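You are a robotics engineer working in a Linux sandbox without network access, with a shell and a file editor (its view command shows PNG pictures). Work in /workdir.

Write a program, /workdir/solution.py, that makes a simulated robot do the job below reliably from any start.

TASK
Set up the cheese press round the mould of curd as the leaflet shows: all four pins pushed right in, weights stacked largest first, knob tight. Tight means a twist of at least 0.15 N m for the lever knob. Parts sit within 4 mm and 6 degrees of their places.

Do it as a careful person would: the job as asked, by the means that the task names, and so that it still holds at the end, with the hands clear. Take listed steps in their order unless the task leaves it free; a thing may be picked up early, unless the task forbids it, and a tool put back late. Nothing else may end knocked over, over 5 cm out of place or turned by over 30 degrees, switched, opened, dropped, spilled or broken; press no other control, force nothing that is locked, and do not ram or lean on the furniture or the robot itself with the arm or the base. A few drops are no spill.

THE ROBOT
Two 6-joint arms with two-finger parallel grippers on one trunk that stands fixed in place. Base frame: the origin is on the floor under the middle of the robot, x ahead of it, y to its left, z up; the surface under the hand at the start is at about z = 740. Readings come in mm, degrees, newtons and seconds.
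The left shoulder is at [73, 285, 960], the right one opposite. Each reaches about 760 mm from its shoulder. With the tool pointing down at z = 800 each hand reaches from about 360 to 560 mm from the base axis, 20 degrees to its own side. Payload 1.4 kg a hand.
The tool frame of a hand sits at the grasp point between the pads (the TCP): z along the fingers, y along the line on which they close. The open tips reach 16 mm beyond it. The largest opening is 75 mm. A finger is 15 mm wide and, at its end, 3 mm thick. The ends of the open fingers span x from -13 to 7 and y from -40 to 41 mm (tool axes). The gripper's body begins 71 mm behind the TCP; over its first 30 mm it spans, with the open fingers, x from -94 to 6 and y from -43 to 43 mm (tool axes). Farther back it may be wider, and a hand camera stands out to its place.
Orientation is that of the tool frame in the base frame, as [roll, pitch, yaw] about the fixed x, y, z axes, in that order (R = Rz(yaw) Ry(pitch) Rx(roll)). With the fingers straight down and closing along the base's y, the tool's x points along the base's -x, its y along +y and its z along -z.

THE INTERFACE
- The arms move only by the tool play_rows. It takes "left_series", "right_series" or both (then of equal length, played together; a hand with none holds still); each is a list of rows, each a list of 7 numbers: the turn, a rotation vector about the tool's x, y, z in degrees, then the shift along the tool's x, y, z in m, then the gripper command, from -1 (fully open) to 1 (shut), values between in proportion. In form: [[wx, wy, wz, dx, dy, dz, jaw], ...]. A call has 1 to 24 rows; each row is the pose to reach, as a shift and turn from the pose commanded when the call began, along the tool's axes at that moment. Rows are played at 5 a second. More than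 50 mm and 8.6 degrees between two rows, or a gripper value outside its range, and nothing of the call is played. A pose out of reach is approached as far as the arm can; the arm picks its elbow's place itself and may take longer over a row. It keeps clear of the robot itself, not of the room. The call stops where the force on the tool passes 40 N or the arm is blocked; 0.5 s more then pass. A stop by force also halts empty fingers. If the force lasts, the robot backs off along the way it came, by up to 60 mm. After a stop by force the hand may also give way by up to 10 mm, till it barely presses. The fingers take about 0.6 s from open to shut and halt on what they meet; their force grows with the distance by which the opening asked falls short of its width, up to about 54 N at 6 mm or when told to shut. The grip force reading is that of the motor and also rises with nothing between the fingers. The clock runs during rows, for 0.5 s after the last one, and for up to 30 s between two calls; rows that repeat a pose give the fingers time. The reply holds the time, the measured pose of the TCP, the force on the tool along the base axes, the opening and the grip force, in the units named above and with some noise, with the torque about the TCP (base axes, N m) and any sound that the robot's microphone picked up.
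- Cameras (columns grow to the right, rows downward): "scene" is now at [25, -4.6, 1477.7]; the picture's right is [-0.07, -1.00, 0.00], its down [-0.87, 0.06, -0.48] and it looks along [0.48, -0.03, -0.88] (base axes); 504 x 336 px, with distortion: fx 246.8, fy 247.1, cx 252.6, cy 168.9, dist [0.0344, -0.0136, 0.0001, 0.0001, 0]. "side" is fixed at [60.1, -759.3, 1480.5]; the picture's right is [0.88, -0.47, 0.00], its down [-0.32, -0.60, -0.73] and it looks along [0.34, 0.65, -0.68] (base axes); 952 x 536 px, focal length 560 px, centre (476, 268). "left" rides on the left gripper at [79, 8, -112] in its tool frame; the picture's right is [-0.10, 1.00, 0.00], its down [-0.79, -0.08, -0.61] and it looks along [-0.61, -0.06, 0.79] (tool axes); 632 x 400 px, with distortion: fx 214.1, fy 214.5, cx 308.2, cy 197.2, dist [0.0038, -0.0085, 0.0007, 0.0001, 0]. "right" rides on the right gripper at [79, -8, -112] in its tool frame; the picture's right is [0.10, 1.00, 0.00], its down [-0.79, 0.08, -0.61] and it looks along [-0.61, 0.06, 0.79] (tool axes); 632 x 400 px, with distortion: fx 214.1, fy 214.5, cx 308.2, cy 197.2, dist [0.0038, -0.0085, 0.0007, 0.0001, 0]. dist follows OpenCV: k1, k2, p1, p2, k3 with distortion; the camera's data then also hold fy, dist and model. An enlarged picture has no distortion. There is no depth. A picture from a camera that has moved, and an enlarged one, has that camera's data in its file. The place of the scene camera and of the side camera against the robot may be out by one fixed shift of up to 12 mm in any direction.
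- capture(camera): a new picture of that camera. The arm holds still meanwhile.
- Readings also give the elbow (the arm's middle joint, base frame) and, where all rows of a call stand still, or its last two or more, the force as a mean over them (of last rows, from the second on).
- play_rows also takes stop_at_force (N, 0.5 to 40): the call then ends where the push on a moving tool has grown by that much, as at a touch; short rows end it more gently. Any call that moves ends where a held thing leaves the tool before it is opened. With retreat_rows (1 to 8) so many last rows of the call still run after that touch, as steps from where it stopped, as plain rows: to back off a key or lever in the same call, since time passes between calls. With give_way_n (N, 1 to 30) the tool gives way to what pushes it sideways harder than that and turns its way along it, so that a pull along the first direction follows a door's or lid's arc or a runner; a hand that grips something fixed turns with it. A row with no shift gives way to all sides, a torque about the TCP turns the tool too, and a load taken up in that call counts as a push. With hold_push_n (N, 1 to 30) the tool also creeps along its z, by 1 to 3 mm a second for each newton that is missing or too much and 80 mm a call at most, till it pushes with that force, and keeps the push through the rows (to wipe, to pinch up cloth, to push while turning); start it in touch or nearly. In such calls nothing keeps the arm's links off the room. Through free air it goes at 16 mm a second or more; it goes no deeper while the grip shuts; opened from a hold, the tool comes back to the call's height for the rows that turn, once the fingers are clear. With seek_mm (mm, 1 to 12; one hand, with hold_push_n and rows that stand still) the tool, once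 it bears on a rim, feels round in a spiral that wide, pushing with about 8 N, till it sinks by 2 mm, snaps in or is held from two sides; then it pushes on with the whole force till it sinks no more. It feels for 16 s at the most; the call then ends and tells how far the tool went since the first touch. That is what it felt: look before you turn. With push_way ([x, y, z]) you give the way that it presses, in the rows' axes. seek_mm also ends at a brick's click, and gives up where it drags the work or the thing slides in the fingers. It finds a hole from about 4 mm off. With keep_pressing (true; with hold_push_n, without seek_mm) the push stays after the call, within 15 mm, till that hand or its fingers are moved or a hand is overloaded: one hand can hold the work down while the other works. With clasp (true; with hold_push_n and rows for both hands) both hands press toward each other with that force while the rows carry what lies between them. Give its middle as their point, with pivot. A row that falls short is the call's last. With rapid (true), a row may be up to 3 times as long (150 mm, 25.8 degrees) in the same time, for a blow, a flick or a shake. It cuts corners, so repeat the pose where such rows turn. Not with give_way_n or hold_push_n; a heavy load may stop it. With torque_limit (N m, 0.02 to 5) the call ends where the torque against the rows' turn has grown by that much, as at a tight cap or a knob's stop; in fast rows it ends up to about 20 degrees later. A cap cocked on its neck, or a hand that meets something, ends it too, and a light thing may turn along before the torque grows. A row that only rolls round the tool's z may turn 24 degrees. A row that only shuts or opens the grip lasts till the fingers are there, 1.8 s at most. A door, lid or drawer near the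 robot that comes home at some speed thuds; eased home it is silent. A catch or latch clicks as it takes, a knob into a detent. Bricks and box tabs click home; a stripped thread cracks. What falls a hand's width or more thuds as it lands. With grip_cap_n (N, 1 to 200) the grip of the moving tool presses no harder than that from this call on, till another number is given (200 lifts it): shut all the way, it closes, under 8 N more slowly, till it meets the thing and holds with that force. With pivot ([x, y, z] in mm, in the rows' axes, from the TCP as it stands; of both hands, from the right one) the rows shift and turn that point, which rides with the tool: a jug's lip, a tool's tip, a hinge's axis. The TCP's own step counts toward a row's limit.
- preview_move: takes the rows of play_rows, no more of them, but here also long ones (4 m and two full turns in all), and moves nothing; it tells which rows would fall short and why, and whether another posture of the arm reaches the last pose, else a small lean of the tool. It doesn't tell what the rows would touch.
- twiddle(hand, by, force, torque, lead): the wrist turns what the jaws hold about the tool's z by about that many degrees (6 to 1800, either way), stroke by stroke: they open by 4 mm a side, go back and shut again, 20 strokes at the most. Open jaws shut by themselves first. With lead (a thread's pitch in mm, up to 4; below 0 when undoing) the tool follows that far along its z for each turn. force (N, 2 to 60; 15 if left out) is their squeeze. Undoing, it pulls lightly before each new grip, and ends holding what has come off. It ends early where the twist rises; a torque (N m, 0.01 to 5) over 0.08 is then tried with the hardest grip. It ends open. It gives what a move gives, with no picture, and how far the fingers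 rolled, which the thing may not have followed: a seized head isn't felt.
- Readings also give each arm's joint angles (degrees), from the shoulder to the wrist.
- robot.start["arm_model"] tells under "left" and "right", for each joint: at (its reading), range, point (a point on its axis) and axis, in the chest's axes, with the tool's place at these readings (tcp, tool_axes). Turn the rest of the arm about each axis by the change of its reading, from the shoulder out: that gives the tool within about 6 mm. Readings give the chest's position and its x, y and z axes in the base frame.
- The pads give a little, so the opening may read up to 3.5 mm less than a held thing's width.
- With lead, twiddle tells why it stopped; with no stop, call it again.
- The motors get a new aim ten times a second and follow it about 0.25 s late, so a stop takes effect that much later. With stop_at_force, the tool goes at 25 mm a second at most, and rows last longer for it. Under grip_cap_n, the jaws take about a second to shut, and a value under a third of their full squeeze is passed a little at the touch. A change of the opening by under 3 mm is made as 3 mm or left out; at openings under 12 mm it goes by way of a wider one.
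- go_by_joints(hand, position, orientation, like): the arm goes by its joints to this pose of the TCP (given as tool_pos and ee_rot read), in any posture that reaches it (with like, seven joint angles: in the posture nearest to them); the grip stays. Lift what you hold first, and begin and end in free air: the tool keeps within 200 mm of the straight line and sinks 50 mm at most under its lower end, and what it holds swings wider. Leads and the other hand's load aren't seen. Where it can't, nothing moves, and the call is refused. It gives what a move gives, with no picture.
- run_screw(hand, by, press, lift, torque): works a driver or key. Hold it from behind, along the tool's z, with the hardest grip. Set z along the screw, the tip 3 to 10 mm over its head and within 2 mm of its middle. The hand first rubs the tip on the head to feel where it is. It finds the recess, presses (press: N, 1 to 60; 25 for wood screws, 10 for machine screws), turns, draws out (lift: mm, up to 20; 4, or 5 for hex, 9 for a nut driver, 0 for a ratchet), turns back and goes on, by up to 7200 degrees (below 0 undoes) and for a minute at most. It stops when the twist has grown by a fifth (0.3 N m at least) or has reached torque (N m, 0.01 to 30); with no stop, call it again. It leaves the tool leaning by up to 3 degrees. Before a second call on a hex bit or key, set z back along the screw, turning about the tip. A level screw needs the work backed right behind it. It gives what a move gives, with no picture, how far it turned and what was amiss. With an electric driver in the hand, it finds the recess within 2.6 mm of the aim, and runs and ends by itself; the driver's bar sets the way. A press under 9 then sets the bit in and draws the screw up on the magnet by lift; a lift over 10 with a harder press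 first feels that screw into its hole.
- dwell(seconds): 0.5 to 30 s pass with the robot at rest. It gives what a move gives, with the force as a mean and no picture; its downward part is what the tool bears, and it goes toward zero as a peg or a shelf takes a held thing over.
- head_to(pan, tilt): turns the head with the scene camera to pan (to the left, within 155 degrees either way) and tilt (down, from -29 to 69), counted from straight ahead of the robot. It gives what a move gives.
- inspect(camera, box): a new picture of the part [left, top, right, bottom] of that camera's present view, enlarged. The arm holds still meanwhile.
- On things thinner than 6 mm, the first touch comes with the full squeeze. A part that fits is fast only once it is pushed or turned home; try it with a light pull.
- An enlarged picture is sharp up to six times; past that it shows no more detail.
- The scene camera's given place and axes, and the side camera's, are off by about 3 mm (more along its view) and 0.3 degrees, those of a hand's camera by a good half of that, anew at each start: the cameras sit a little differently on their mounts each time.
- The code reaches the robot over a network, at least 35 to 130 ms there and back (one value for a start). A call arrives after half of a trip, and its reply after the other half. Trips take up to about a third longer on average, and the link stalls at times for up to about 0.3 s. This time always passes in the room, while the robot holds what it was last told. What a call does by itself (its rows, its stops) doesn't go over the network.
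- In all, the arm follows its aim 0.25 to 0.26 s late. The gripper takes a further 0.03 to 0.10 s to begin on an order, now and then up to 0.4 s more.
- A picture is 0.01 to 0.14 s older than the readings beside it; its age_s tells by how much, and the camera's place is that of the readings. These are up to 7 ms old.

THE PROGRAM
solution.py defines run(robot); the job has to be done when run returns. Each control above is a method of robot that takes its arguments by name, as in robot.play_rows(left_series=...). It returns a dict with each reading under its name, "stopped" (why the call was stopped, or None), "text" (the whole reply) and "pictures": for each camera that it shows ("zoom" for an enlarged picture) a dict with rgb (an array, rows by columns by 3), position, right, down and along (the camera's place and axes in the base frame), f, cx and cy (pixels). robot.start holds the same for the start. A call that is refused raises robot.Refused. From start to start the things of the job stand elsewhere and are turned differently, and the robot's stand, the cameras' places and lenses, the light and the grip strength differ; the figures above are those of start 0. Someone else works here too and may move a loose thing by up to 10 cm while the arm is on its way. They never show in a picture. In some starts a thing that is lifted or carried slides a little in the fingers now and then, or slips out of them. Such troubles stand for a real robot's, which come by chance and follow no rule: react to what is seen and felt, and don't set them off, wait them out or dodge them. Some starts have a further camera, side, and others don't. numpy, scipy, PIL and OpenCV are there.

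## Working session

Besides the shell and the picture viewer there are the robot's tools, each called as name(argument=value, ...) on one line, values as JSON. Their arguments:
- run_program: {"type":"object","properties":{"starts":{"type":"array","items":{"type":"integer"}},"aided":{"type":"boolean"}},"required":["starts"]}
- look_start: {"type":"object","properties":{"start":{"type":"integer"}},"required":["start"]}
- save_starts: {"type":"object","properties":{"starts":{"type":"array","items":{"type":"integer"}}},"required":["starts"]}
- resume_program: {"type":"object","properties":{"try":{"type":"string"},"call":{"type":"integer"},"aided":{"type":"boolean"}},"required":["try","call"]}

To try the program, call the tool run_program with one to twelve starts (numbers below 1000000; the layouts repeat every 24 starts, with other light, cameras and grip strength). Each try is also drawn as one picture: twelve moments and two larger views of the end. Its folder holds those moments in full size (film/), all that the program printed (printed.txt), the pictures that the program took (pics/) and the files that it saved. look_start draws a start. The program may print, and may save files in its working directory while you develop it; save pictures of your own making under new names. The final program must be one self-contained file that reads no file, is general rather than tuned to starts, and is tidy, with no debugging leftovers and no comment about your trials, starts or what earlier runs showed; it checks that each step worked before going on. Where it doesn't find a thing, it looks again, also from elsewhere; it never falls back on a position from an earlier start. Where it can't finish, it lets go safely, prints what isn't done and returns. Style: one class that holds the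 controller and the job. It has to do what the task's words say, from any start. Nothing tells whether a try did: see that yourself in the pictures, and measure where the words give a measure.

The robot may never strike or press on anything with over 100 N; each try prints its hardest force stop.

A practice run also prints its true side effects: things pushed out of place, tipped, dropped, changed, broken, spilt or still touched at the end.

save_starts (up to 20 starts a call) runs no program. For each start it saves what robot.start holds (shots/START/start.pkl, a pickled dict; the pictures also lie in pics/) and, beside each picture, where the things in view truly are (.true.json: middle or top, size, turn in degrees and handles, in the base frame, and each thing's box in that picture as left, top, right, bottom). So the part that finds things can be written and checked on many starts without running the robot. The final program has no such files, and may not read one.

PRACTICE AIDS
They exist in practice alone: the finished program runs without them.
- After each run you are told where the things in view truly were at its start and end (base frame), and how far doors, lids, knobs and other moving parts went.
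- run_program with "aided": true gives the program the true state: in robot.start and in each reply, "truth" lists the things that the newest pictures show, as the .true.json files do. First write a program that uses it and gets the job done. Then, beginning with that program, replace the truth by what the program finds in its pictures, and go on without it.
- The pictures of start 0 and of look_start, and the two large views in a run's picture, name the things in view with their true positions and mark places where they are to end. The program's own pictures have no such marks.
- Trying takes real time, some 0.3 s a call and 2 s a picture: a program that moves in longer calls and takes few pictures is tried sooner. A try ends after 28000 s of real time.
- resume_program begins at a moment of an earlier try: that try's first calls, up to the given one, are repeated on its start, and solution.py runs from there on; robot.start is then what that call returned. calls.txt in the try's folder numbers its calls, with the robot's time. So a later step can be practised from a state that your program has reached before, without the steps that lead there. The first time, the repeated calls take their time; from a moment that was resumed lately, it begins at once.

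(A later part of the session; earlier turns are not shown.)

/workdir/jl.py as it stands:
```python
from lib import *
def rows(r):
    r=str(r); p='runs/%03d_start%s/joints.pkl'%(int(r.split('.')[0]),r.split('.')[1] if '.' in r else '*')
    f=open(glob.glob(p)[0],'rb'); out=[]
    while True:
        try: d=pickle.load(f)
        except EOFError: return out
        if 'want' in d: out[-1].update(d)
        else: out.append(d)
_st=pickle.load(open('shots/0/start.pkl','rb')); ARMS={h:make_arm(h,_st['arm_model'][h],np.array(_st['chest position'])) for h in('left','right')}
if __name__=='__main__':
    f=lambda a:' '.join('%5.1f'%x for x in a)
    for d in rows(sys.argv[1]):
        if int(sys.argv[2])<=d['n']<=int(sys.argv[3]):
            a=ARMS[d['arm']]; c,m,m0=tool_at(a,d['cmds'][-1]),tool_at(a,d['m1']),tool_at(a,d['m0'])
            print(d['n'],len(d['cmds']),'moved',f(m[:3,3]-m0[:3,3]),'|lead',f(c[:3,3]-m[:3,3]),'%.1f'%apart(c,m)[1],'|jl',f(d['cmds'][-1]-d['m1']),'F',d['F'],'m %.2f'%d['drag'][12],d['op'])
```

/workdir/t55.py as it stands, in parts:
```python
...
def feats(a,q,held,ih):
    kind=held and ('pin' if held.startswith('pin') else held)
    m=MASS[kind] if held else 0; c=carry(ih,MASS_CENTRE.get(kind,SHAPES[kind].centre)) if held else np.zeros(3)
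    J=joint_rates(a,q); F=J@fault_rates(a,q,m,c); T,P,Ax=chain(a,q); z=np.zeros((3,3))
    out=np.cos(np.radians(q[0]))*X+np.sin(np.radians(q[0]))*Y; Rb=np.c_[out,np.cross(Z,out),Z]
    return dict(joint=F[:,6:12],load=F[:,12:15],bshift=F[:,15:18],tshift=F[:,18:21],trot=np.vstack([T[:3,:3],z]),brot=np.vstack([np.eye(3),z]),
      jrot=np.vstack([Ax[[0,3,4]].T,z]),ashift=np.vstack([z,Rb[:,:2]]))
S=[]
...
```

```bash
cd /workdir && sed -i 's/np.vstack(\[z,Rb\[:,:2\]\])/np.vstack([z,Rb])[:,:2]/' t55.py && OMP_NUM_THREADS=1 python t55.py
```

```text
44 1093
['joint', 'load', 'bshift', 'tshift'] ll -418 noise [0.4  0.27 0.17 0.81 1.04 1.62]
     joint [-0.06 -0.39  0.39  0.35  0.31  0.41] [0.48 0.22 0.29 2.23 1.61 2.26]
     load [0.07 0.03 0.33] [0.01 0.08 0.19]
     bshift [ 1.26  0.35 -2.01] [10.02  3.68  1.38]
     tshift [-0.89 -0.21 -1.9 ] [1.09 1.   1.2 ]
['joint', 'load', 'bshift', 'tshift', 'trot'] ll -358 noise [0.39 0.25 0.17 0.8  1.04 1.63]
     joint [-0.06 -0.33  0.35  0.38  0.32  0.2 ] [0.48 0.21 0.26 2.19 1.63 2.22]
     load [0.06 0.04 0.37] [0.01 0.07 0.14]
     bshift [ 1.22  0.33 -1.77] [9.98 3.7  1.42]
     tshift [-0.83 -0.05 -1.82] [1.09 0.94 1.2 ]
     trot [ 0.01 -0.04  0.21] [0.1  0.17 0.42]
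['joint', 'load', 'bshift', 'tshift', 'brot'] ll 429 noise [0.21 0.21 0.17 0.79 1.02 1.67]
     joint [-0.06  0.16 -0.17  1.03  0.34  0.32] [0.48 0.22 0.25 2.22 1.64 2.26]
     load [ 0.04 -0.    0.53] [0.01 0.06 0.23]
     bshift [ 1.4   0.24 -1.03] [9.96 3.75 1.48]
     tshift [-1.16 -0.16 -2.02] [1.09 1.04 1.24]
     brot [-0.07 -0.67 -0.07] [0.19 0.21 0.11]
['joint', 'load', 'bshift', 'tshift', 'jrot'] ll -346 noise [0.41 0.25 0.17 0.78 1.02 1.62]
     joint [-0.08 -0.11  0.11  0.68  0.44  0.34] [0.5  0.18 0.24 2.21 1.64 2.27]
     load [0.05 0.01 0.43] [0.01 0.07 0.18]
     bshift [ 1.33  0.16 -1.46] [10.    3.72  1.43]
     tshift [-0.98 -0.21 -1.94] [1.12 1.01 1.18]
     jrot [-0.05 -0.32 -0.1 ] [0.11 0.25 0.3 ]
['joint', 'load', 'bshift', 'tshift', 'ashift'] ll -313 noise [0.43 0.24 0.17 0.8  1.02 1.57]
     joint [-0.1   0.15 -0.14  0.36  0.32  0.38] [0.51 0.14 0.26 2.25 1.62 2.27]
     load [0.04 0.04 0.4 ] [0.01 0.08 0.19]
     bshift [ 1.4   0.14 -1.03] [9.95 3.73 1.53]
     tshift [-0.76 -0.18 -1.55] [1.12 1.02 1.14]
     ashift [-2.42  0.41] [1.1  0.77]
['joint', 'load', 'bshift', 'tshift', 'trot', 'brot', 'jrot', 'ashift'] ll 598 noise [0.19 0.21 0.17 0.8  1.02 1.53]
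     joint [-0.06  0.14 -0.11  0.16  0.56  0.11] [0.49 0.17 0.24 2.22 1.64 2.2 ]
     load [0.04 0.04 0.35] [0.01 0.07 0.19]
     bshift [ 1.44  0.17 -1.26] [9.91 3.75 1.55]
     tshift [-0.75 -0.05 -1.62] [1.12 0.98 1.13]
     trot [-0.09  0.13  0.12] [0.06 0.11 0.51]
     brot [-0.07 -0.74 -0.09] [0.17 0.22 0.04]
     jrot [-0.09  0.78 -0.26] [0.04 0.09 0.11]
     ashift [-2.95 -0.51] [1.05 0.18]
['joint', 'load', 'bshift', 'tshift'] ll -211 noise [0.4  0.27 0.17 0.8  1.03 1.61]
     joint [-0.05 -0.39  0.38  0.38  0.31  0.42] [0.48 0.3  0.37 2.29 1.62 2.26]
     load [0.07 0.03 0.31] [0.02 0.11 0.25]
     bshift [ 1.3   0.38 -2.34] [9.92 3.72 1.74]
     tshift [-0.98 -0.32 -2.12] [1.11 0.97 1.5 ]
[[ 1.   0.2 -0.2  0.1 -0.8 -0.1  0.1 -0.5  0.4  0.2  0.5 -0.1 -0.1  0.  -0.1]
 [ 0.2  1.  -0.6  0.5 -0.4  0.3 -0.6  0.1 -0.3  0.5  0.3 -0.2 -0.1 -0.1 -0.3]
 [-0.2 -0.6  1.  -0.3  0.4 -0.1  0.4 -0.4  0.2 -0.2 -0.1  0.  -0.3  0.  -0.1]
 [ 0.1  0.5 -0.3  1.  -0.2  0.1 -0.2 -0.   0.   0.9  0.1 -0.8 -0.3 -0.2 -0.2]
 [-0.8 -0.4  0.4 -0.2  1.  -0.   0.2  0.2 -0.4 -0.1 -0.6 -0.   0.  -0.1 -0. ]
 [-0.1  0.3 -0.1  0.1 -0.   1.   0.2  0.3 -0.3  0.1 -0.2  0.2  0.2  0.1  0.3]
 [ 0.1 -0.6  0.4 -0.2  0.2  0.2  1.  -0.4  0.3 -0.1 -0.3  0.   0.3  0.1  0.2]
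 [-0.5  0.1 -0.4 -0.   0.2  0.3 -0.4  1.  -0.6 -0.1 -0.4  0.2  0.2 -0.   0.2]
 [ 0.4 -0.3  0.2  0.  -0.4 -0.3  0.3 -0.6  1.  -0.1  0.4 -0.1 -0.2  0.   0.2]
 [ 0.2  0.5 -0.2  0.9 -0.1  0.1 -0.1 -0.1 -0.1  1.   0.1 -0.8 -0.3 -0.3 -0.3]
 [ 0.5  0.3 -0.1  0.1 -0.6 -0.2 -0.3 -0.4  0.4  0.1  1.   0.  -0.4  0.  -0.1]
 [-0.1 -0.2  0.  -0.8 -0.   0.2  0.   0.2 -0.1 -0.8  0.   1.   0.2  0.1  0.4]
 [-0.1 -0.1 -0.3 -0.3  0.   0.2  0.3  0.2 -0.2 -0.3 -0.4  0.2  1.   0.2 -0.1]
 [ 0.  -0.1  0.  -0.2 -0.1  0.1  0.1 -0.   0.  -0.3  0.   0.1  0.2  1.   0.3]
 [-0.1 -0.3 -0.1 -0.2 -0.   0.3  0.2  0.2  0.2 -0.3 -0.1  0.4 -0.1  0.3  1. ]]
```

```bash
cd /workdir; ls; wc -l src/*; cat src/d_arm.py
```

```text
D.pkl
S.pkl
S2.pkl
all.sh
an1.py
ba.py
build.py
bv.py
cols.pkl
d1.py
d10.py
d2.py
d3.py
d4.py
d5.py
d6.py
d7.py
d8.py
d9.py
dev.py
dims.py
dl.sh
e.py
e1.py
fake.py
jl.py
kin.py
leaf.pkl
lg.sh
lib.py
meas.py
mem.txt
mk.sh
mont.py
new_f.py
o1.txt
o2.txt
ov.sh
pics
res.pkl
runs
shots
show.py
solution.py
src
start0
sub.py
sv.py
svdata.pkl
t1.py
t10.py
t11.py
t12.py
t13.py
t14.py
t15.py
t16.py
t17.py
t18.py
t19.py
t2.py
t20.py
t21.py
t22.py
t23.py
t24.py
t25.py
t26.py
t27.py
t28.py
t29.py
t3.py
t30.py
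t31.py
t32.py
t33.py
t34.py
t35.py
t36.py
t37.py
t38.py
t39.py
t4.py
t40.py
t41.py
t42.py
t43.py
t44.py
t45.py
t46.py
t47.py
t48.py
t49.py
t5.py
t50.py
t51.py
t52.py
t53.py
t54.py
t55.py
t6.py
t7.py
t8.py
t9.py
truths.txt
v
wb.py
   239 src/a_geom.py
    92 src/b_parts.py
   204 src/c_vision.py
   126 src/d_arm.py
   432 src/e_plan.py
   205 src/f_search.py
   342 src/g_control.py
   503 src/h_job.py
  2143 total


# ----------------------------------------------------------------------------------------------- arms
# An arm's angles here: bearing, upper arm from upright, elbow, wrist pitch, wrist yaw, and roll.

STIFFNESS = np.radians([80, 80, 80, 10, 10, 10])  # N m for each degree that a joint is off its command
FRICTION = np.array([0.35, 1.3, 1.1, 1.05, 0.72, 0.6])  # how far a command must lead for the joint to move
PLAY = np.array([0.2, 0.17, 0.08, 0.08, 0.09, 0.07])  # how far a link trails its motor


def make_arm(name, model, chest):
    """An arm's dimensions and joint limits, from the robot's own model of it."""
    point, axis = np.array(model["point"]) + chest, np.array(model["axis"])
    tool = pose(np.array(model["tcp"]) + chest, Rotation.from_matrix(np.transpose(model["tool_axes"])).as_matrix())
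    wrist = point[6] + axis[6] * ((point[5] - point[6]) @ axis[6])
    arm = Record(name=name, side=1 if name == "left" else -1, base=np.r_[point[0, :2], point[1, 2]],
                 links=np.r_[np.hypot(*(point[1] - point[0])[:2]),
                             np.linalg.norm(np.diff([point[1], point[3], point[4], wrist], axis=0), axis=1)],
                 tip=-carry(inverse(tool), wrist) * [1, 0, 1])
    ranges = np.array(model["range"])
    pitches = ranges[[1, 3, 4]] + (angles_for(arm, tool)[1:4] - np.array(model["at"])[[1, 3, 4]])[:, None]
    arm.limits = np.vstack([[-120, 120], pitches, ranges[5:] - ranges[5:].mean(1, keepdims=True)])
    arm.limits[2, 0] = 12.0
    arm.faults = belief(np.r_[np.zeros(12), 0.07, 0.3, 0.3, np.zeros(6)],
                        np.r_[np.full(6, 0.2), 0.6, 1.0, 1.5, 1.3, 1.5, 1.2, 0.07, 0.35, 0.5, 5, 5, 2, 2, 2, 2])
    arm.drag = belief(np.r_[np.zeros(6), FRICTION, 0], np.r_[np.full(6, 0.4), 0.25 * FRICTION, 0])  # sag, friction, kg
    return arm


def angles_for(arm, tools):
    """The joint angles that give tool poses; not numbers where a pose is too far off."""
    tools = np.asarray(tools)
    wrist = tools[..., :3, 3] - tools[..., :3, :3] @ arm.tip - arm.base
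    swing = np.arctan2(wrist[..., 1], wrist[..., 0])
    out = np.stack([np.cos(swing), np.sin(swing), 0 * swing], -1)
    across, ahead = np.cross(Z, out), tools[..., :3, 2]
    pitch = np.arctan2((ahead * out).sum(-1), ahead[..., 2]) % (2 * np.pi)
    yaw = np.arcsin(np.clip((ahead * across).sum(-1), -1, 1))
    under = out * np.cos(pitch)[..., None] - Z * np.sin(pitch)[..., None]
    roll = np.arctan2(-(under * tools[..., :3, 1]).sum(-1), (under * tools[..., :3, 0]).sum(-1))
    offset, upper, fore, link = arm.links
    far = np.hypot(wrist[..., 0], wrist[..., 1]) - offset - link * np.sin(pitch)
    high = wrist[..., 2] - link * np.cos(pitch)
    cosine = (far ** 2 + high ** 2 - upper ** 2 - fore ** 2) / (2 * upper * fore)
    elbow = np.arccos(np.where(np.abs(cosine) <= 1, cosine, np.nan))
    lean = np.arctan2(far, high) - np.arctan2(fore * np.sin(elbow), upper + fore * np.cos(elbow))
    return np.degrees(np.stack([swing, lean, elbow, pitch - lean - elbow, yaw, roll], -1))


def chain(arm, angles):
    """The tool poses at joint angles, with a point on each joint's axis and that axis."""
    q = np.radians(angles)[..., None]
    out = np.cos(q[..., 0, :]) * X + np.sin(q[..., 0, :]) * Y
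    across, points = np.cross(Z, out), [arm.base + 0 * out, arm.base + arm.links[0] * out]
    for k in (1, 2, 3):
        pitch = q[..., 1:k + 1, :].sum(-2)
        link = np.sin(pitch) * out + np.cos(pitch) * Z
        points.append(points[-1] + arm.links[k] * link)
    under = np.cross(across, link)
    ahead = np.cos(q[..., 4, :]) * link + np.sin(q[..., 4, :]) * across
    x_axis = np.cos(q[..., 5, :]) * under + np.sin(q[..., 5, :]) * np.cross(ahead, under)
    tools = np.zeros(out.shape[:-1] + (4, 4))
    tools[..., :3, :3] = np.stack([x_axis, np.cross(ahead, x_axis), ahead], -1)
    tools[..., :3, 3], tools[..., 3, 3] = points[-1] + tools[..., :3, :3] @ arm.tip, 1
    return tools, np.stack([*points, points[-1]], -2), np.stack([Z + 0 * out, across, across, across, -under, ahead], -2)


def tool_at(arm, angles):
    return chain(arm, angles)[0]


def joint_rates(arm, angles):
    """The tool's turn and shift for a degree of each joint (6 by 6)."""
    tools, points, axes = chain(arm, angles)
    return np.concatenate([axes, np.radians(np.cross(axes, tools[..., None, :3, 3] - points))], -1).swapaxes(-1, -2)


def torques(arm, angles, force, point):
    """The joint torques (N m) that balance a force at a point of the tool."""
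    tools, points, axes = chain(arm, angles)
    levers = np.cross(axes, (tools[..., :3, :] @ np.r_[point, 1])[..., None, :] - points)
    return (levers * np.asarray(force)[..., None, :]).sum(-1) / 1000


def fault_rates(arm, angles, mass, centre):
    """How far the joints truly stand from their readings for a unit of each fault (6 by 21).

    The faults: offsets that hold near the present posture, lasting offsets, the give of three joints under
    load, and shifts of the base and of the tool.
    """
    tools, points, axes = chain(arm, angles)
    load = torques(arm, angles, -9.81 * Z * mass, centre) - [0, 6.5, 4.5, 0.5, 0, 0]
    for joint, weight in ((2, 12.0), (3, 5.0), (4, 14.0)):
        lever = np.cross(axes[..., :joint, :], points[..., joint:joint + 1, :] - points[..., :joint, :])
        load[..., :joint] -= lever[..., 2] * weight / 1000
    shifts = np.linalg.inv(joint_rates(arm, angles))[..., 3:]
    same = np.broadcast_to(np.eye(6), shifts.shape[:-1] + (6,))
    return np.concatenate([same, same, (same * load[..., None])[..., 1:4], shifts, shifts @ tools[..., :3, :3]], -1)


def belief(mean, spread):
    return Record(mean=np.array(mean, float), cov=np.diag(np.square(spread, dtype=float)))


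def loosen(state, spread):
    """Widens a belief in its first few values."""
    state.cov = state.cov + np.diag(np.pad(np.square(spread), (0, len(state.cov) - len(spread))))


def snapshot(records):
    return [(record, dict(vars(record))) for record in records]


def restore(saved):
    for record, values in saved:
        vars(record).update(values)


def leeway(arm, angles):
    """How far the joint that is nearest to a limit is from it."""
    return np.nan_to_num(np.minimum(angles - arm.limits[:, 0], arm.limits[:, 1] - angles), nan=-99).min(-1)


def aim(position, heading, tilt):
    """A tool pose with its jaws level, its fingers tilted from straight down toward the heading."""
    return pose(position, turn(Z * heading) @ turn(-Y * tilt) @ np.diag([-1.0, 1.0, -1.0]))
```

```bash
cd /workdir; cat src/g_control.py
```

```text
# ------------------------------------------------------------------------------------------ the robot

ORDER = ("pan", "mould", "follower", "bar", "pin0", "pin1", "plunger", "lever", "pin2", "pin3", *WEIGHTS, "knob")
LEADS = dict(bar=[(-85, 0, 0), (85, 0, 0)], lever=[(PIVOT, 0, 0), (PIVOT + POSTS[1] - POSTS[0], 0, 0)], pin=[(35, 0, 0)])
PECKS = np.array([0.55 * np.sqrt(k) * np.array([np.cos(2.4 * k), np.sin(2.4 * k)]) for k in range(10)])
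# How a seated part may be turned and shifted.
SEATED = dict(pin=(1.0, (4, 0.4, 0.4)), plunger=(0.7, (1, 1, 3)), knob=((1, 1, 20), (1, 1, 3)))
# Why pictures may not fit: a shift of the press or offsets of the joints, and how much better each has to fit.
DOUBTS = ((0, 0, 0), (12, 0, 0.1), (0, 1.5, 0.11), (0, 2.5, 0.14))
SHOWN = dict(pin=0.22, frame=0.3, bar=0.55, lever=0.45)  # the share of its edges that a part shows at the least
# The ways in which a held part may have moved: turns and shifts in tool axes, and how much better each has to fit.
SLIPS = ((0.5, 0.5, 0), (0.3, (4, 0.7, 4), 0.06), ((1, 7, 2), 0.3, 0.06), ((3.7, 9.7, 5.2), (6.7, 2.2, 6.7), 0.16))
HIDING = ("bar", "lever")  # parts that hide their seats from the hand that holds them
ROOMS = (32.0, 18.0)  # the room to be left about a part that is laid down: as wished for, and at the least
GATE = 3.0  # how far before the rim of its seat a part is lined up
LEAST_RUN = np.array([0.5, 0.8, 0.8, 1, 1, 1])
SOFT_GRIP = 8.0  # the squeeze (N) that lets a pin swivel into line with its hole
TIGHT = 0.27  # the twist (N m) at which the knob is left
SURE, CERTAIN = 0.62, 0.9  # the scores from which a search counts as a find, and from which it goes no further
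ATTEMPTS = 8


class CheesePress:
    """The controller of the two arms, and the job."""

    def __init__(self, robot):
        self.robot, start = robot, robot.start
        self.parts, self.fixtures = {}, [Record(kind="robot", form=SHAPES["robot"], pose=pose())]
        self.head, self.head_fault, self.table = None, pose(), None
        self.arms = [make_arm(name, start["arm_model"][name], np.array(start["chest position"]))
                     for name in ("left", "right")]
        for arm in self.arms:
            arm.command = self.read_pose(start, arm)
            arm.motor = arm.link = angles_for(arm, arm.command)
            arm.opening, arm.jaw, arm.held, arm.centre, arm.lens_shift = 75.0, -1.0, None, np.zeros(3), np.zeros(3)
            self.calibrate_lens(arm, start["pictures"][arm.name], start)

    @property
    def things(self):
        return [part for part in self.parts.values() if part.pose is not None] + self.fixtures

    def others(self, *left_out):
        return [thing for thing in self.things if not any(thing is other for other in left_out)]

    # ---- moving an arm

    @staticmethod
    def read_pose(reply, arm):
        rotation = Rotation.from_euler("xyz", reply[f"{arm.name}_ee_rot"], degrees=True)
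        return pose(reply[f"{arm.name}_tool_pos"], rotation.as_matrix())

    def note(self, reply, mover=None, path=()):
        """Takes in a reply's readings; the links follow the motors through the play along the mover's path."""
        for arm in self.arms:
            motor = angles_for(arm, self.read_pose(reply, arm))
            for angles in [*(path + motor - path[-1] if arm is mover else ()), motor]:
                arm.link = np.clip(arm.link, angles - PLAY, angles + PLAY)
            moved = np.linalg.norm(motor - arm.motor)
            kept = np.r_[np.full(6, np.exp(-moved / 30)), np.ones(15)]
            arm.faults.mean *= kept
            arm.faults.cov *= np.outer(kept, kept)
            loosen(arm.faults, 0.2 * np.sqrt(1 - kept[:6] ** 2))
            arm.motor, arm.opening = motor, reply[f"{arm.name}_opening"]
            if arm.held:
                arm.held.pose = self.tool(arm) @ arm.in_hand
        for arm in self.arms:
            if arm.held and (arm.opening < 0.2 * arm.width or "left the tool" in str(reply["stopped"])):
                part, arm.held = arm.held, None
                part.lost = True
                self.load(arm)
                raise Trouble(f"the {part.kind} slipped out of the fingers")
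        return reply

    @staticmethod
    def fault(arm, angles):
        return fault_rates(arm, angles, arm.drag.mean[12], arm.centre) @ arm.faults.mean

    def angles(self, arm):
        """Where the joints truly stand."""
        return arm.link + self.fault(arm, arm.link)

    def tool(self, arm):
        return tool_at(arm, self.angles(arm))

    def play(self, arm, commands, **limits):
        """Sends joint angles as rows, with more rows between them where a step would be too long.

        Where the robot finds a row too near to its own body, that is given a wider berth from then on.
        """
        tools, last, reply = [], arm.command, None
        for tool in tool_at(arm, np.clip(commands, arm.limits[:, 0] + 0.8, arm.limits[:, 1] - 0.8)):
            length, angle = apart(last, tool)
            count = int(max(length / 48, angle / 8.3)) + 1
            tools += [between(last, tool, k / count) for k in range(1, count + 1)]
            last = tool
        for first in range(0, len(tools), 24):
            moves = [inverse(arm.command) @ tool for tool in tools[first:first + 24]]
            rows = [[*map(float, turn_of(move)), *map(float, move[:3, 3] / 1000), arm.jaw] for move in moves]
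            reply = self.robot.play_rows(**{f"{arm.name}_series": rows}, **limits)
            arm.command = arm.command @ moves[-1]
            arm.command[:3, :3] = turn(turn_of(arm.command))
            if reply["stopped"]:
                arm.command = self.read_pose(reply, arm)
                break
            if "out of reach" in reply["text"]:
                if "robot's body" in reply["text"]:
                    self.fixtures[0].pose = shifted(self.fixtures[0].pose, (5, 0, 5))
                self.pin_down(arm, reply)
                raise Trouble(f"the {arm.name} arm fell short")
        return reply

    def pin_down(self, arm, reply):
        """Makes the pose that an arm has got to its commanded one, after a call that ended at an unknown row."""
        arm.command = self.read_pose(reply, arm)
        try:
            reply = self.robot.go_by_joints(hand=arm.name, position=reply[f"{arm.name}_tool_pos"],
                                            orientation=reply[f"{arm.name}_ee_rot"], like=reply[f"{arm.name}_joint angles"])
        except self.robot.Refused:
            loosen(arm.drag, FRICTION)
        self.note(reply)

    def drive(self, arm, path, push=None, free=True, **limits):
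        """Follows true joint angles, leading each joint by its friction, play and sag; free moves refine those.

        A push is a force, or one for each step, that the tool is to exert on top of that, with its point of the tool.
        """
        if not np.isfinite(path).all():
            raise Trouble(f"the {arm.name} arm can't reach")
        links = path - self.fault(arm, path - self.fault(arm, path))
        link, way, motors, ways = arm.link, np.zeros(6), [], []
        for goal in links:
            moving = (np.abs(goal - link) > 0.04) | ((goal - link) * way > 0)
            link, way = np.where(moving, goal, link), np.where(moving, np.sign(goal - link), way)
            motors.append(np.where(way == 0, arm.motor, link + way * PLAY))
            ways.append(way)
        motors, ways = np.array(motors), np.array(ways)
        per_kg = torques(arm, path, 9.81 * Z, arm.centre) / STIFFNESS
        commands = motors + arm.drag.mean[:6] + ways * arm.drag.mean[6:12] + per_kg * arm.drag.mean[12]
        if push is not None:
            commands += torques(arm, path, *push) / STIFFNESS
        travel = np.linalg.norm(motors[-1] - arm.motor)
        reply = self.play(arm, [*commands, commands[-1]], **limits)
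        self.note(reply, None if reply["stopped"] else arm, motors)
        if free and reply["stopped"]:
            raise Trouble(f"the {arm.name} arm was {reply['stopped']}")
        loosen(arm.drag, np.r_[np.full(6, min(0.04 + 0.012 * travel, 0.35)), FRICTION * min(0.02 + 0.004 * travel, 0.12)])
        if free and way.any():
            rates = np.c_[np.eye(6), np.diag(way), per_kg[-1]][way != 0]
            miss, doubt = (motors[-1] - arm.motor)[way != 0], rates @ arm.drag.cov @ rates.T + 0.015 * np.eye(len(rates))
            gain = arm.drag.cov @ rates.T @ np.linalg.inv(doubt) * min(25 / (miss @ np.linalg.solve(doubt, miss) + 1e-6), 1)
            arm.drag.mean += gain @ miss
            arm.drag.cov -= gain @ rates @ arm.drag.cov
            arm.drag.mean[6:12] = np.clip(arm.drag.mean[6:12], 0.3 * FRICTION, 2.5 * FRICTION)
        return reply

    def slide(self, arm, tool, step=12.0, **how):
        """Takes the tool straight to a pose, slowing down at the end."""
        path = line(arm, self.tool(arm), tool, step)
        last = path[-2] if len(path) > 1 else self.angles(arm)
        self.drive(arm, np.vstack([path[:-1], last + np.outer((0.6, 0.9, 1), path[-1] - last)]), **how)

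    def back_off(self, arm, shift):
        """Shifts the tool as far along a straight line as the arm allows."""
        path = line(arm, self.tool(arm), shifted(self.tool(arm), shift))
        count = np.argmin(np.r_[leeway(arm, path) > min(2, leeway(arm, self.angles(arm))), False])
        if count:
            self.slide(arm, tool_at(arm, path[count - 1]))

    def withdraw(self, arm):
        """Backs the hand out of a tight place, along the roomiest of a few straight ways."""
        tool, spheres, things = self.tool(arm), self.spheres(arm), self.others(arm.held)
        shifts = [HOVER * unit(up * Z - back * tool[:3, 2]) for up, back in ((1, 0), (1, 1), (0, 1), (-0.7, 1))]
        paths = [line(arm, tool, shifted(tool, shift), 8) for shift in shifts]
        rooms = [room_for(arm, path, spheres, things).mean() if leeway(arm, path).min() > 0 else -99 for path in paths]
        self.back_off(arm, shifts[np.argmax(rooms)])

    def run_up(self, arm, tool, way):
        """Comes to a pose along a way from a little farther back, so that friction holds each joint from a known side."""
        goal = angles_for(arm, tool)
        run = goal - angles_for(arm, shifted(tool, -14 * way))
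        run = np.where(run < -0.1, -1, 1) * np.maximum(np.abs(run), LEAST_RUN)
        back = line(arm, self.tool(arm), tool_at(arm, goal - run))
        self.drive(arm, np.vstack([back, goal - np.outer((1, 0.88, 0.65, 0.42, 0.22, 0.08, 0), run)]))

    def approach(self, arm, tool, way, tolerance, points=(PAD,), tries=3):
        """Repeats the run-up till points of the tool come to their places; a miss along the way counts less."""
        for _ in range(tries):
            self.run_up(arm, tool, way)
            misses = carry(tool, points) - carry(self.tool(arm), points)
            if np.linalg.norm(misses - 0.7 * np.outer(misses @ way, way), axis=1).max() < tolerance:
                break

    def plunge(self, arm, shift):
        """Goes on slowly from a run-up, with every joint led as it is."""
        tool = self.tool(arm)
        path = line(arm, tool, shifted(tool, shift), 1.6) - self.angles(arm)
        self.note(self.play(arm, angles_for(arm, arm.command) + np.vstack([path, path[-1]])))

    def spheres(self, arm, opening=None):
        rows = hand_spheres(arm, max(arm.opening, opening or 0))
        return np.vstack([rows, part_spheres(arm.held.form, arm.in_hand)]) if arm.held else rows

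    def travel(self, arm, tool, opening=None):
        """Takes the tool to a pose along a free way, with empty jaws going to an opening meanwhile."""
        goal, spheres = angles_for(arm, tool), self.spheres(arm, opening)
        level = arm.in_hand[:3, 2] if arm.held and arm.held.kind == "mould" and not toppled(arm.held) else None
        if leeway(arm, goal) < 1:
            raise Trouble(f"the {arm.name} arm can't reach")
        for seed in range(4):
            corners = route(arm, self.angles(arm), goal, spheres, self.others(arm.held), level, seed)
            if corners is not None:
                break
        else:
            raise Trouble(f"no free way for the {arm.name} arm")
        if opening:
            arm.jaw = 1 - opening / 37.5
        path = spread_out(arm, corners, 30 if arm.held else 38)
        path = np.vstack([path[0], path, path[-1], path[-1]])
        self.drive(arm, (path[:-2] + 2 * path[1:-1] + path[2:]) / 4)

    def rest(self, arm, rows=1, **limits):
        """Takes the lead off the joints, so that the arm stays where it is without pressing on anything."""
        self.drive(arm, np.array([self.angles(arm)] * rows), free=False, **limits)

    def set_jaws(self, arm, opening, **limits):
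        arm.jaw = 1 - min(opening, 75) / 37.5
        self.rest(arm, 5, **limits)

    @staticmethod
    def parked(arm):
        return arm.side * arm.motor[0] > 80 and tool_at(arm, arm.motor)[2, 3] > 950

    def park(self, arm):
        if not self.parked(arm):
            self.travel(arm, aim((60, arm.side * 560, 980), arm.side * 90, 10), 75)

    # ---- looking

    def calibrate_lens(self, arm, picture, reply):
        """Finds how far a hand's camera sits from where it is said to, from the open fingers in its picture."""
        view, tool = make_view(picture), self.read_pose(reply, arm)
        arm.lens = copy_at(view, inverse(tool) @ view.pose)
        fingers = Record(form=hand_shape(reply[f"{arm.name}_opening"] - 1.3, 1.0), pose=tool.copy())
        fingers.form.edges = fingers.form.edges[fingers.form.edges[:, 2] > -30]
        fit([view], [fingers], [freedom([fingers], tool[:3, 3], 0, 2)], rough=1, widths=(4, 2.5))
        if fingers.support > 0.4:
            arm.lens_shift = -carry(inverse(tool), fingers.pose[:3, 3])

    def hand_view(self, arm, points=None):
        """A picture from a hand, enlarged round the points if any are given, placed where the hand truly is."""
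        if points is None:
            view = make_view(self.robot.capture(camera=arm.name)["pictures"][arm.name])
        else:
            box = zoom_box(copy_at(arm.lens, self.tool(arm) @ arm.lens.pose), points, 0.25)
            view = make_view(self.robot.inspect(camera=arm.name, box=box)["pictures"]["zoom"])
        read = tool_at(arm, arm.motor)
        view.pose = self.tool(arm) @ pose(arm.lens_shift) @ inverse(read) @ view.pose
        return view

    def press_parts(self):
        return [part for part in self.parts.values() if part.mounted]

    def follow_slip(self, part, views, hand):
        """Moves the held part in the fingers if the pictures show it clearly better elsewhere."""
        best, around = Record(merit=-1), [hand, *self.others(part)]
        for turns, shifts, handicap in SLIPS[:2] if part.kind == "pin" and len(views) == 1 else SLIPS:
            handicap *= 1 if len(views) > 1 else 2
            if best.merit < 0.8 - handicap:
                trial = copy_at(part, part.pose)
                loose = freedom([trial], carry(hand.pose, PAD), turns, shifts, hand.pose[:3, :3])
                fit(views[::-1], [trial], [loose], around, handicap > 0, (4, 2.5))
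                trial.merit = trial.support - handicap
                best = trial if trial.merit > best.merit else best
        part.pose = best.pose

    def match(self, arm, hand, views, above, focus, seated, width):
        """Fits the hand, what it holds and the things about it to its pictures and to any from above.

        The part in focus is searched for more widely, and in all directions if it has just been seated.
        Where there are enlarged pictures, only the press counts beside these parts. Gives how many edge points
        the surroundings should show, and how many of them are borne out.
        """
        before, press, held, close = hand.pose, self.press_parts(), [arm.held] * bool(arm.held), len(views) > 1
        rates = joint_rates(arm, arm.link) @ fault_rates(arm, arm.link, arm.drag.mean[12], arm.centre)
        prior = rates @ arm.faults.cov @ rates.T
        modes = np.linalg.cholesky(prior)
        freedoms = [Record(members=[*views, hand, *held], centre=before[:3, 3], modes=modes)]
        loose = [thing for thing in self.others(*press, *held) if (thing is focus if close else thing.kind not in UNMODELLED)]
        if focus:
            turns, shifts = (0, 0, min(300 / focus.form.radius, 8)), (3, 3, 0)
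            if focus.askew:
                turns, shifts = (3, 3, turns[2]), 3
            if seated:
                turns, shifts = SEATED.get(focus.kind, (1.5, (1.5, 1.5, 3)))
            freedoms.append(freedom(press if focus.mounted and not seated else [focus], carry(focus.pose, focus.form.centre),
                                    width * np.array(turns), width * np.array(shifts),
                                    focus.pose[:3, :3] if seated else np.eye(3)))
        rough = len(freedoms)
        freedoms += [freedom(held, carry(before, PAD), 0.5, 0.5)] * len(held)
        freedoms += [freedom([thing], thing.pose[:3, 3], (0, 0, 0.4), (0.8, 0.8, 0)) for thing in loose if thing is not focus]
        freedoms += [freedom([part], part.pose[:3, 3], 0, (0.6, 0.6, 0)) for part in press[1:] if part is not focus]
        if press and not close:
            freedoms.append(freedom(press, press[0].pose[:3, 3], (0, 0, 0.4), (0.8, 0.8, 0)))
        if above:
            freedoms.append(freedom(above, before[:3, 3], 0.3, 4))
            fit(above, press, freedoms[-1:], [hand, *held], 1, (6, 3))
        spread = fit(above + views, press + held + loose, freedoms, [hand, self.fixtures[0]], rough, (6, 4, 2.5))
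        gain = arm.faults.cov @ rates.T @ np.linalg.inv(prior)
        for _ in range(3):
            now = self.tool(arm)
            arm.faults.mean = arm.faults.mean + gain @ np.r_[turn_of(hand.pose @ inverse(now)), (hand.pose - now)[:3, 3]]
        arm.faults.cov = arm.faults.cov - gain @ (prior - modes @ spread[:6, :6] @ modes.T) @ gain.T
        if held:
            arm.in_hand = inverse(hand.pose) @ arm.held.pose
        around = press + [thing for thing in loose if thing is not focus]
        return sum(thing.seen for thing in around), sum(thing.seen * thing.support for thing in around)

    def look(self, arm, focus=None, spots=(), seated=False, width=1.0):
        """Corrects what is believed by new pictures from a hand; spots, each a set of points, ask for enlarged ones."""
        views, above = [self.hand_view(arm)] + [self.hand_view(arm, points) for points in spots], []
        hand, press = Record(kind="hand", form=hand_shape(arm.opening), pose=self.tool(arm)), self.press_parts()
        if arm.held:
            self.follow_slip(arm.held, views, hand)
            if spots and arm.held.kind in HIDING:
                above = [self.head_view(carry(arm.held.pose, list(itertools.product((-120, 120), (-30, 30), (-70, 30)))))]
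        records = [arm, arm.faults, hand, *views, *above, *self.things]
        start, best = snapshot(records), Record(merit=-1)
        for shift, offset, handicap in DOUBTS:
            restore(start)
            loosen(arm.faults, np.repeat((0.12, offset), 6))
            if shift and press:
                shifting = freedom(press, press[0].pose[:3, 3], (0, 0, shift / 3), (shift, shift, 0))
                fit(views[:1], press, [shifting], [hand, *self.others(*press)], 1, (6, 4))
            seen, borne = self.match(arm, hand, views, above, focus, seated, width)
            if borne / max(seen, 150) - handicap > best.merit:
                best = Record(merit=borne / max(seen, 150) - handicap, state=snapshot(records))
            if best.merit > 0.42 or seen < 150:
                break
        restore(best.state)
        return views, [hand]
```

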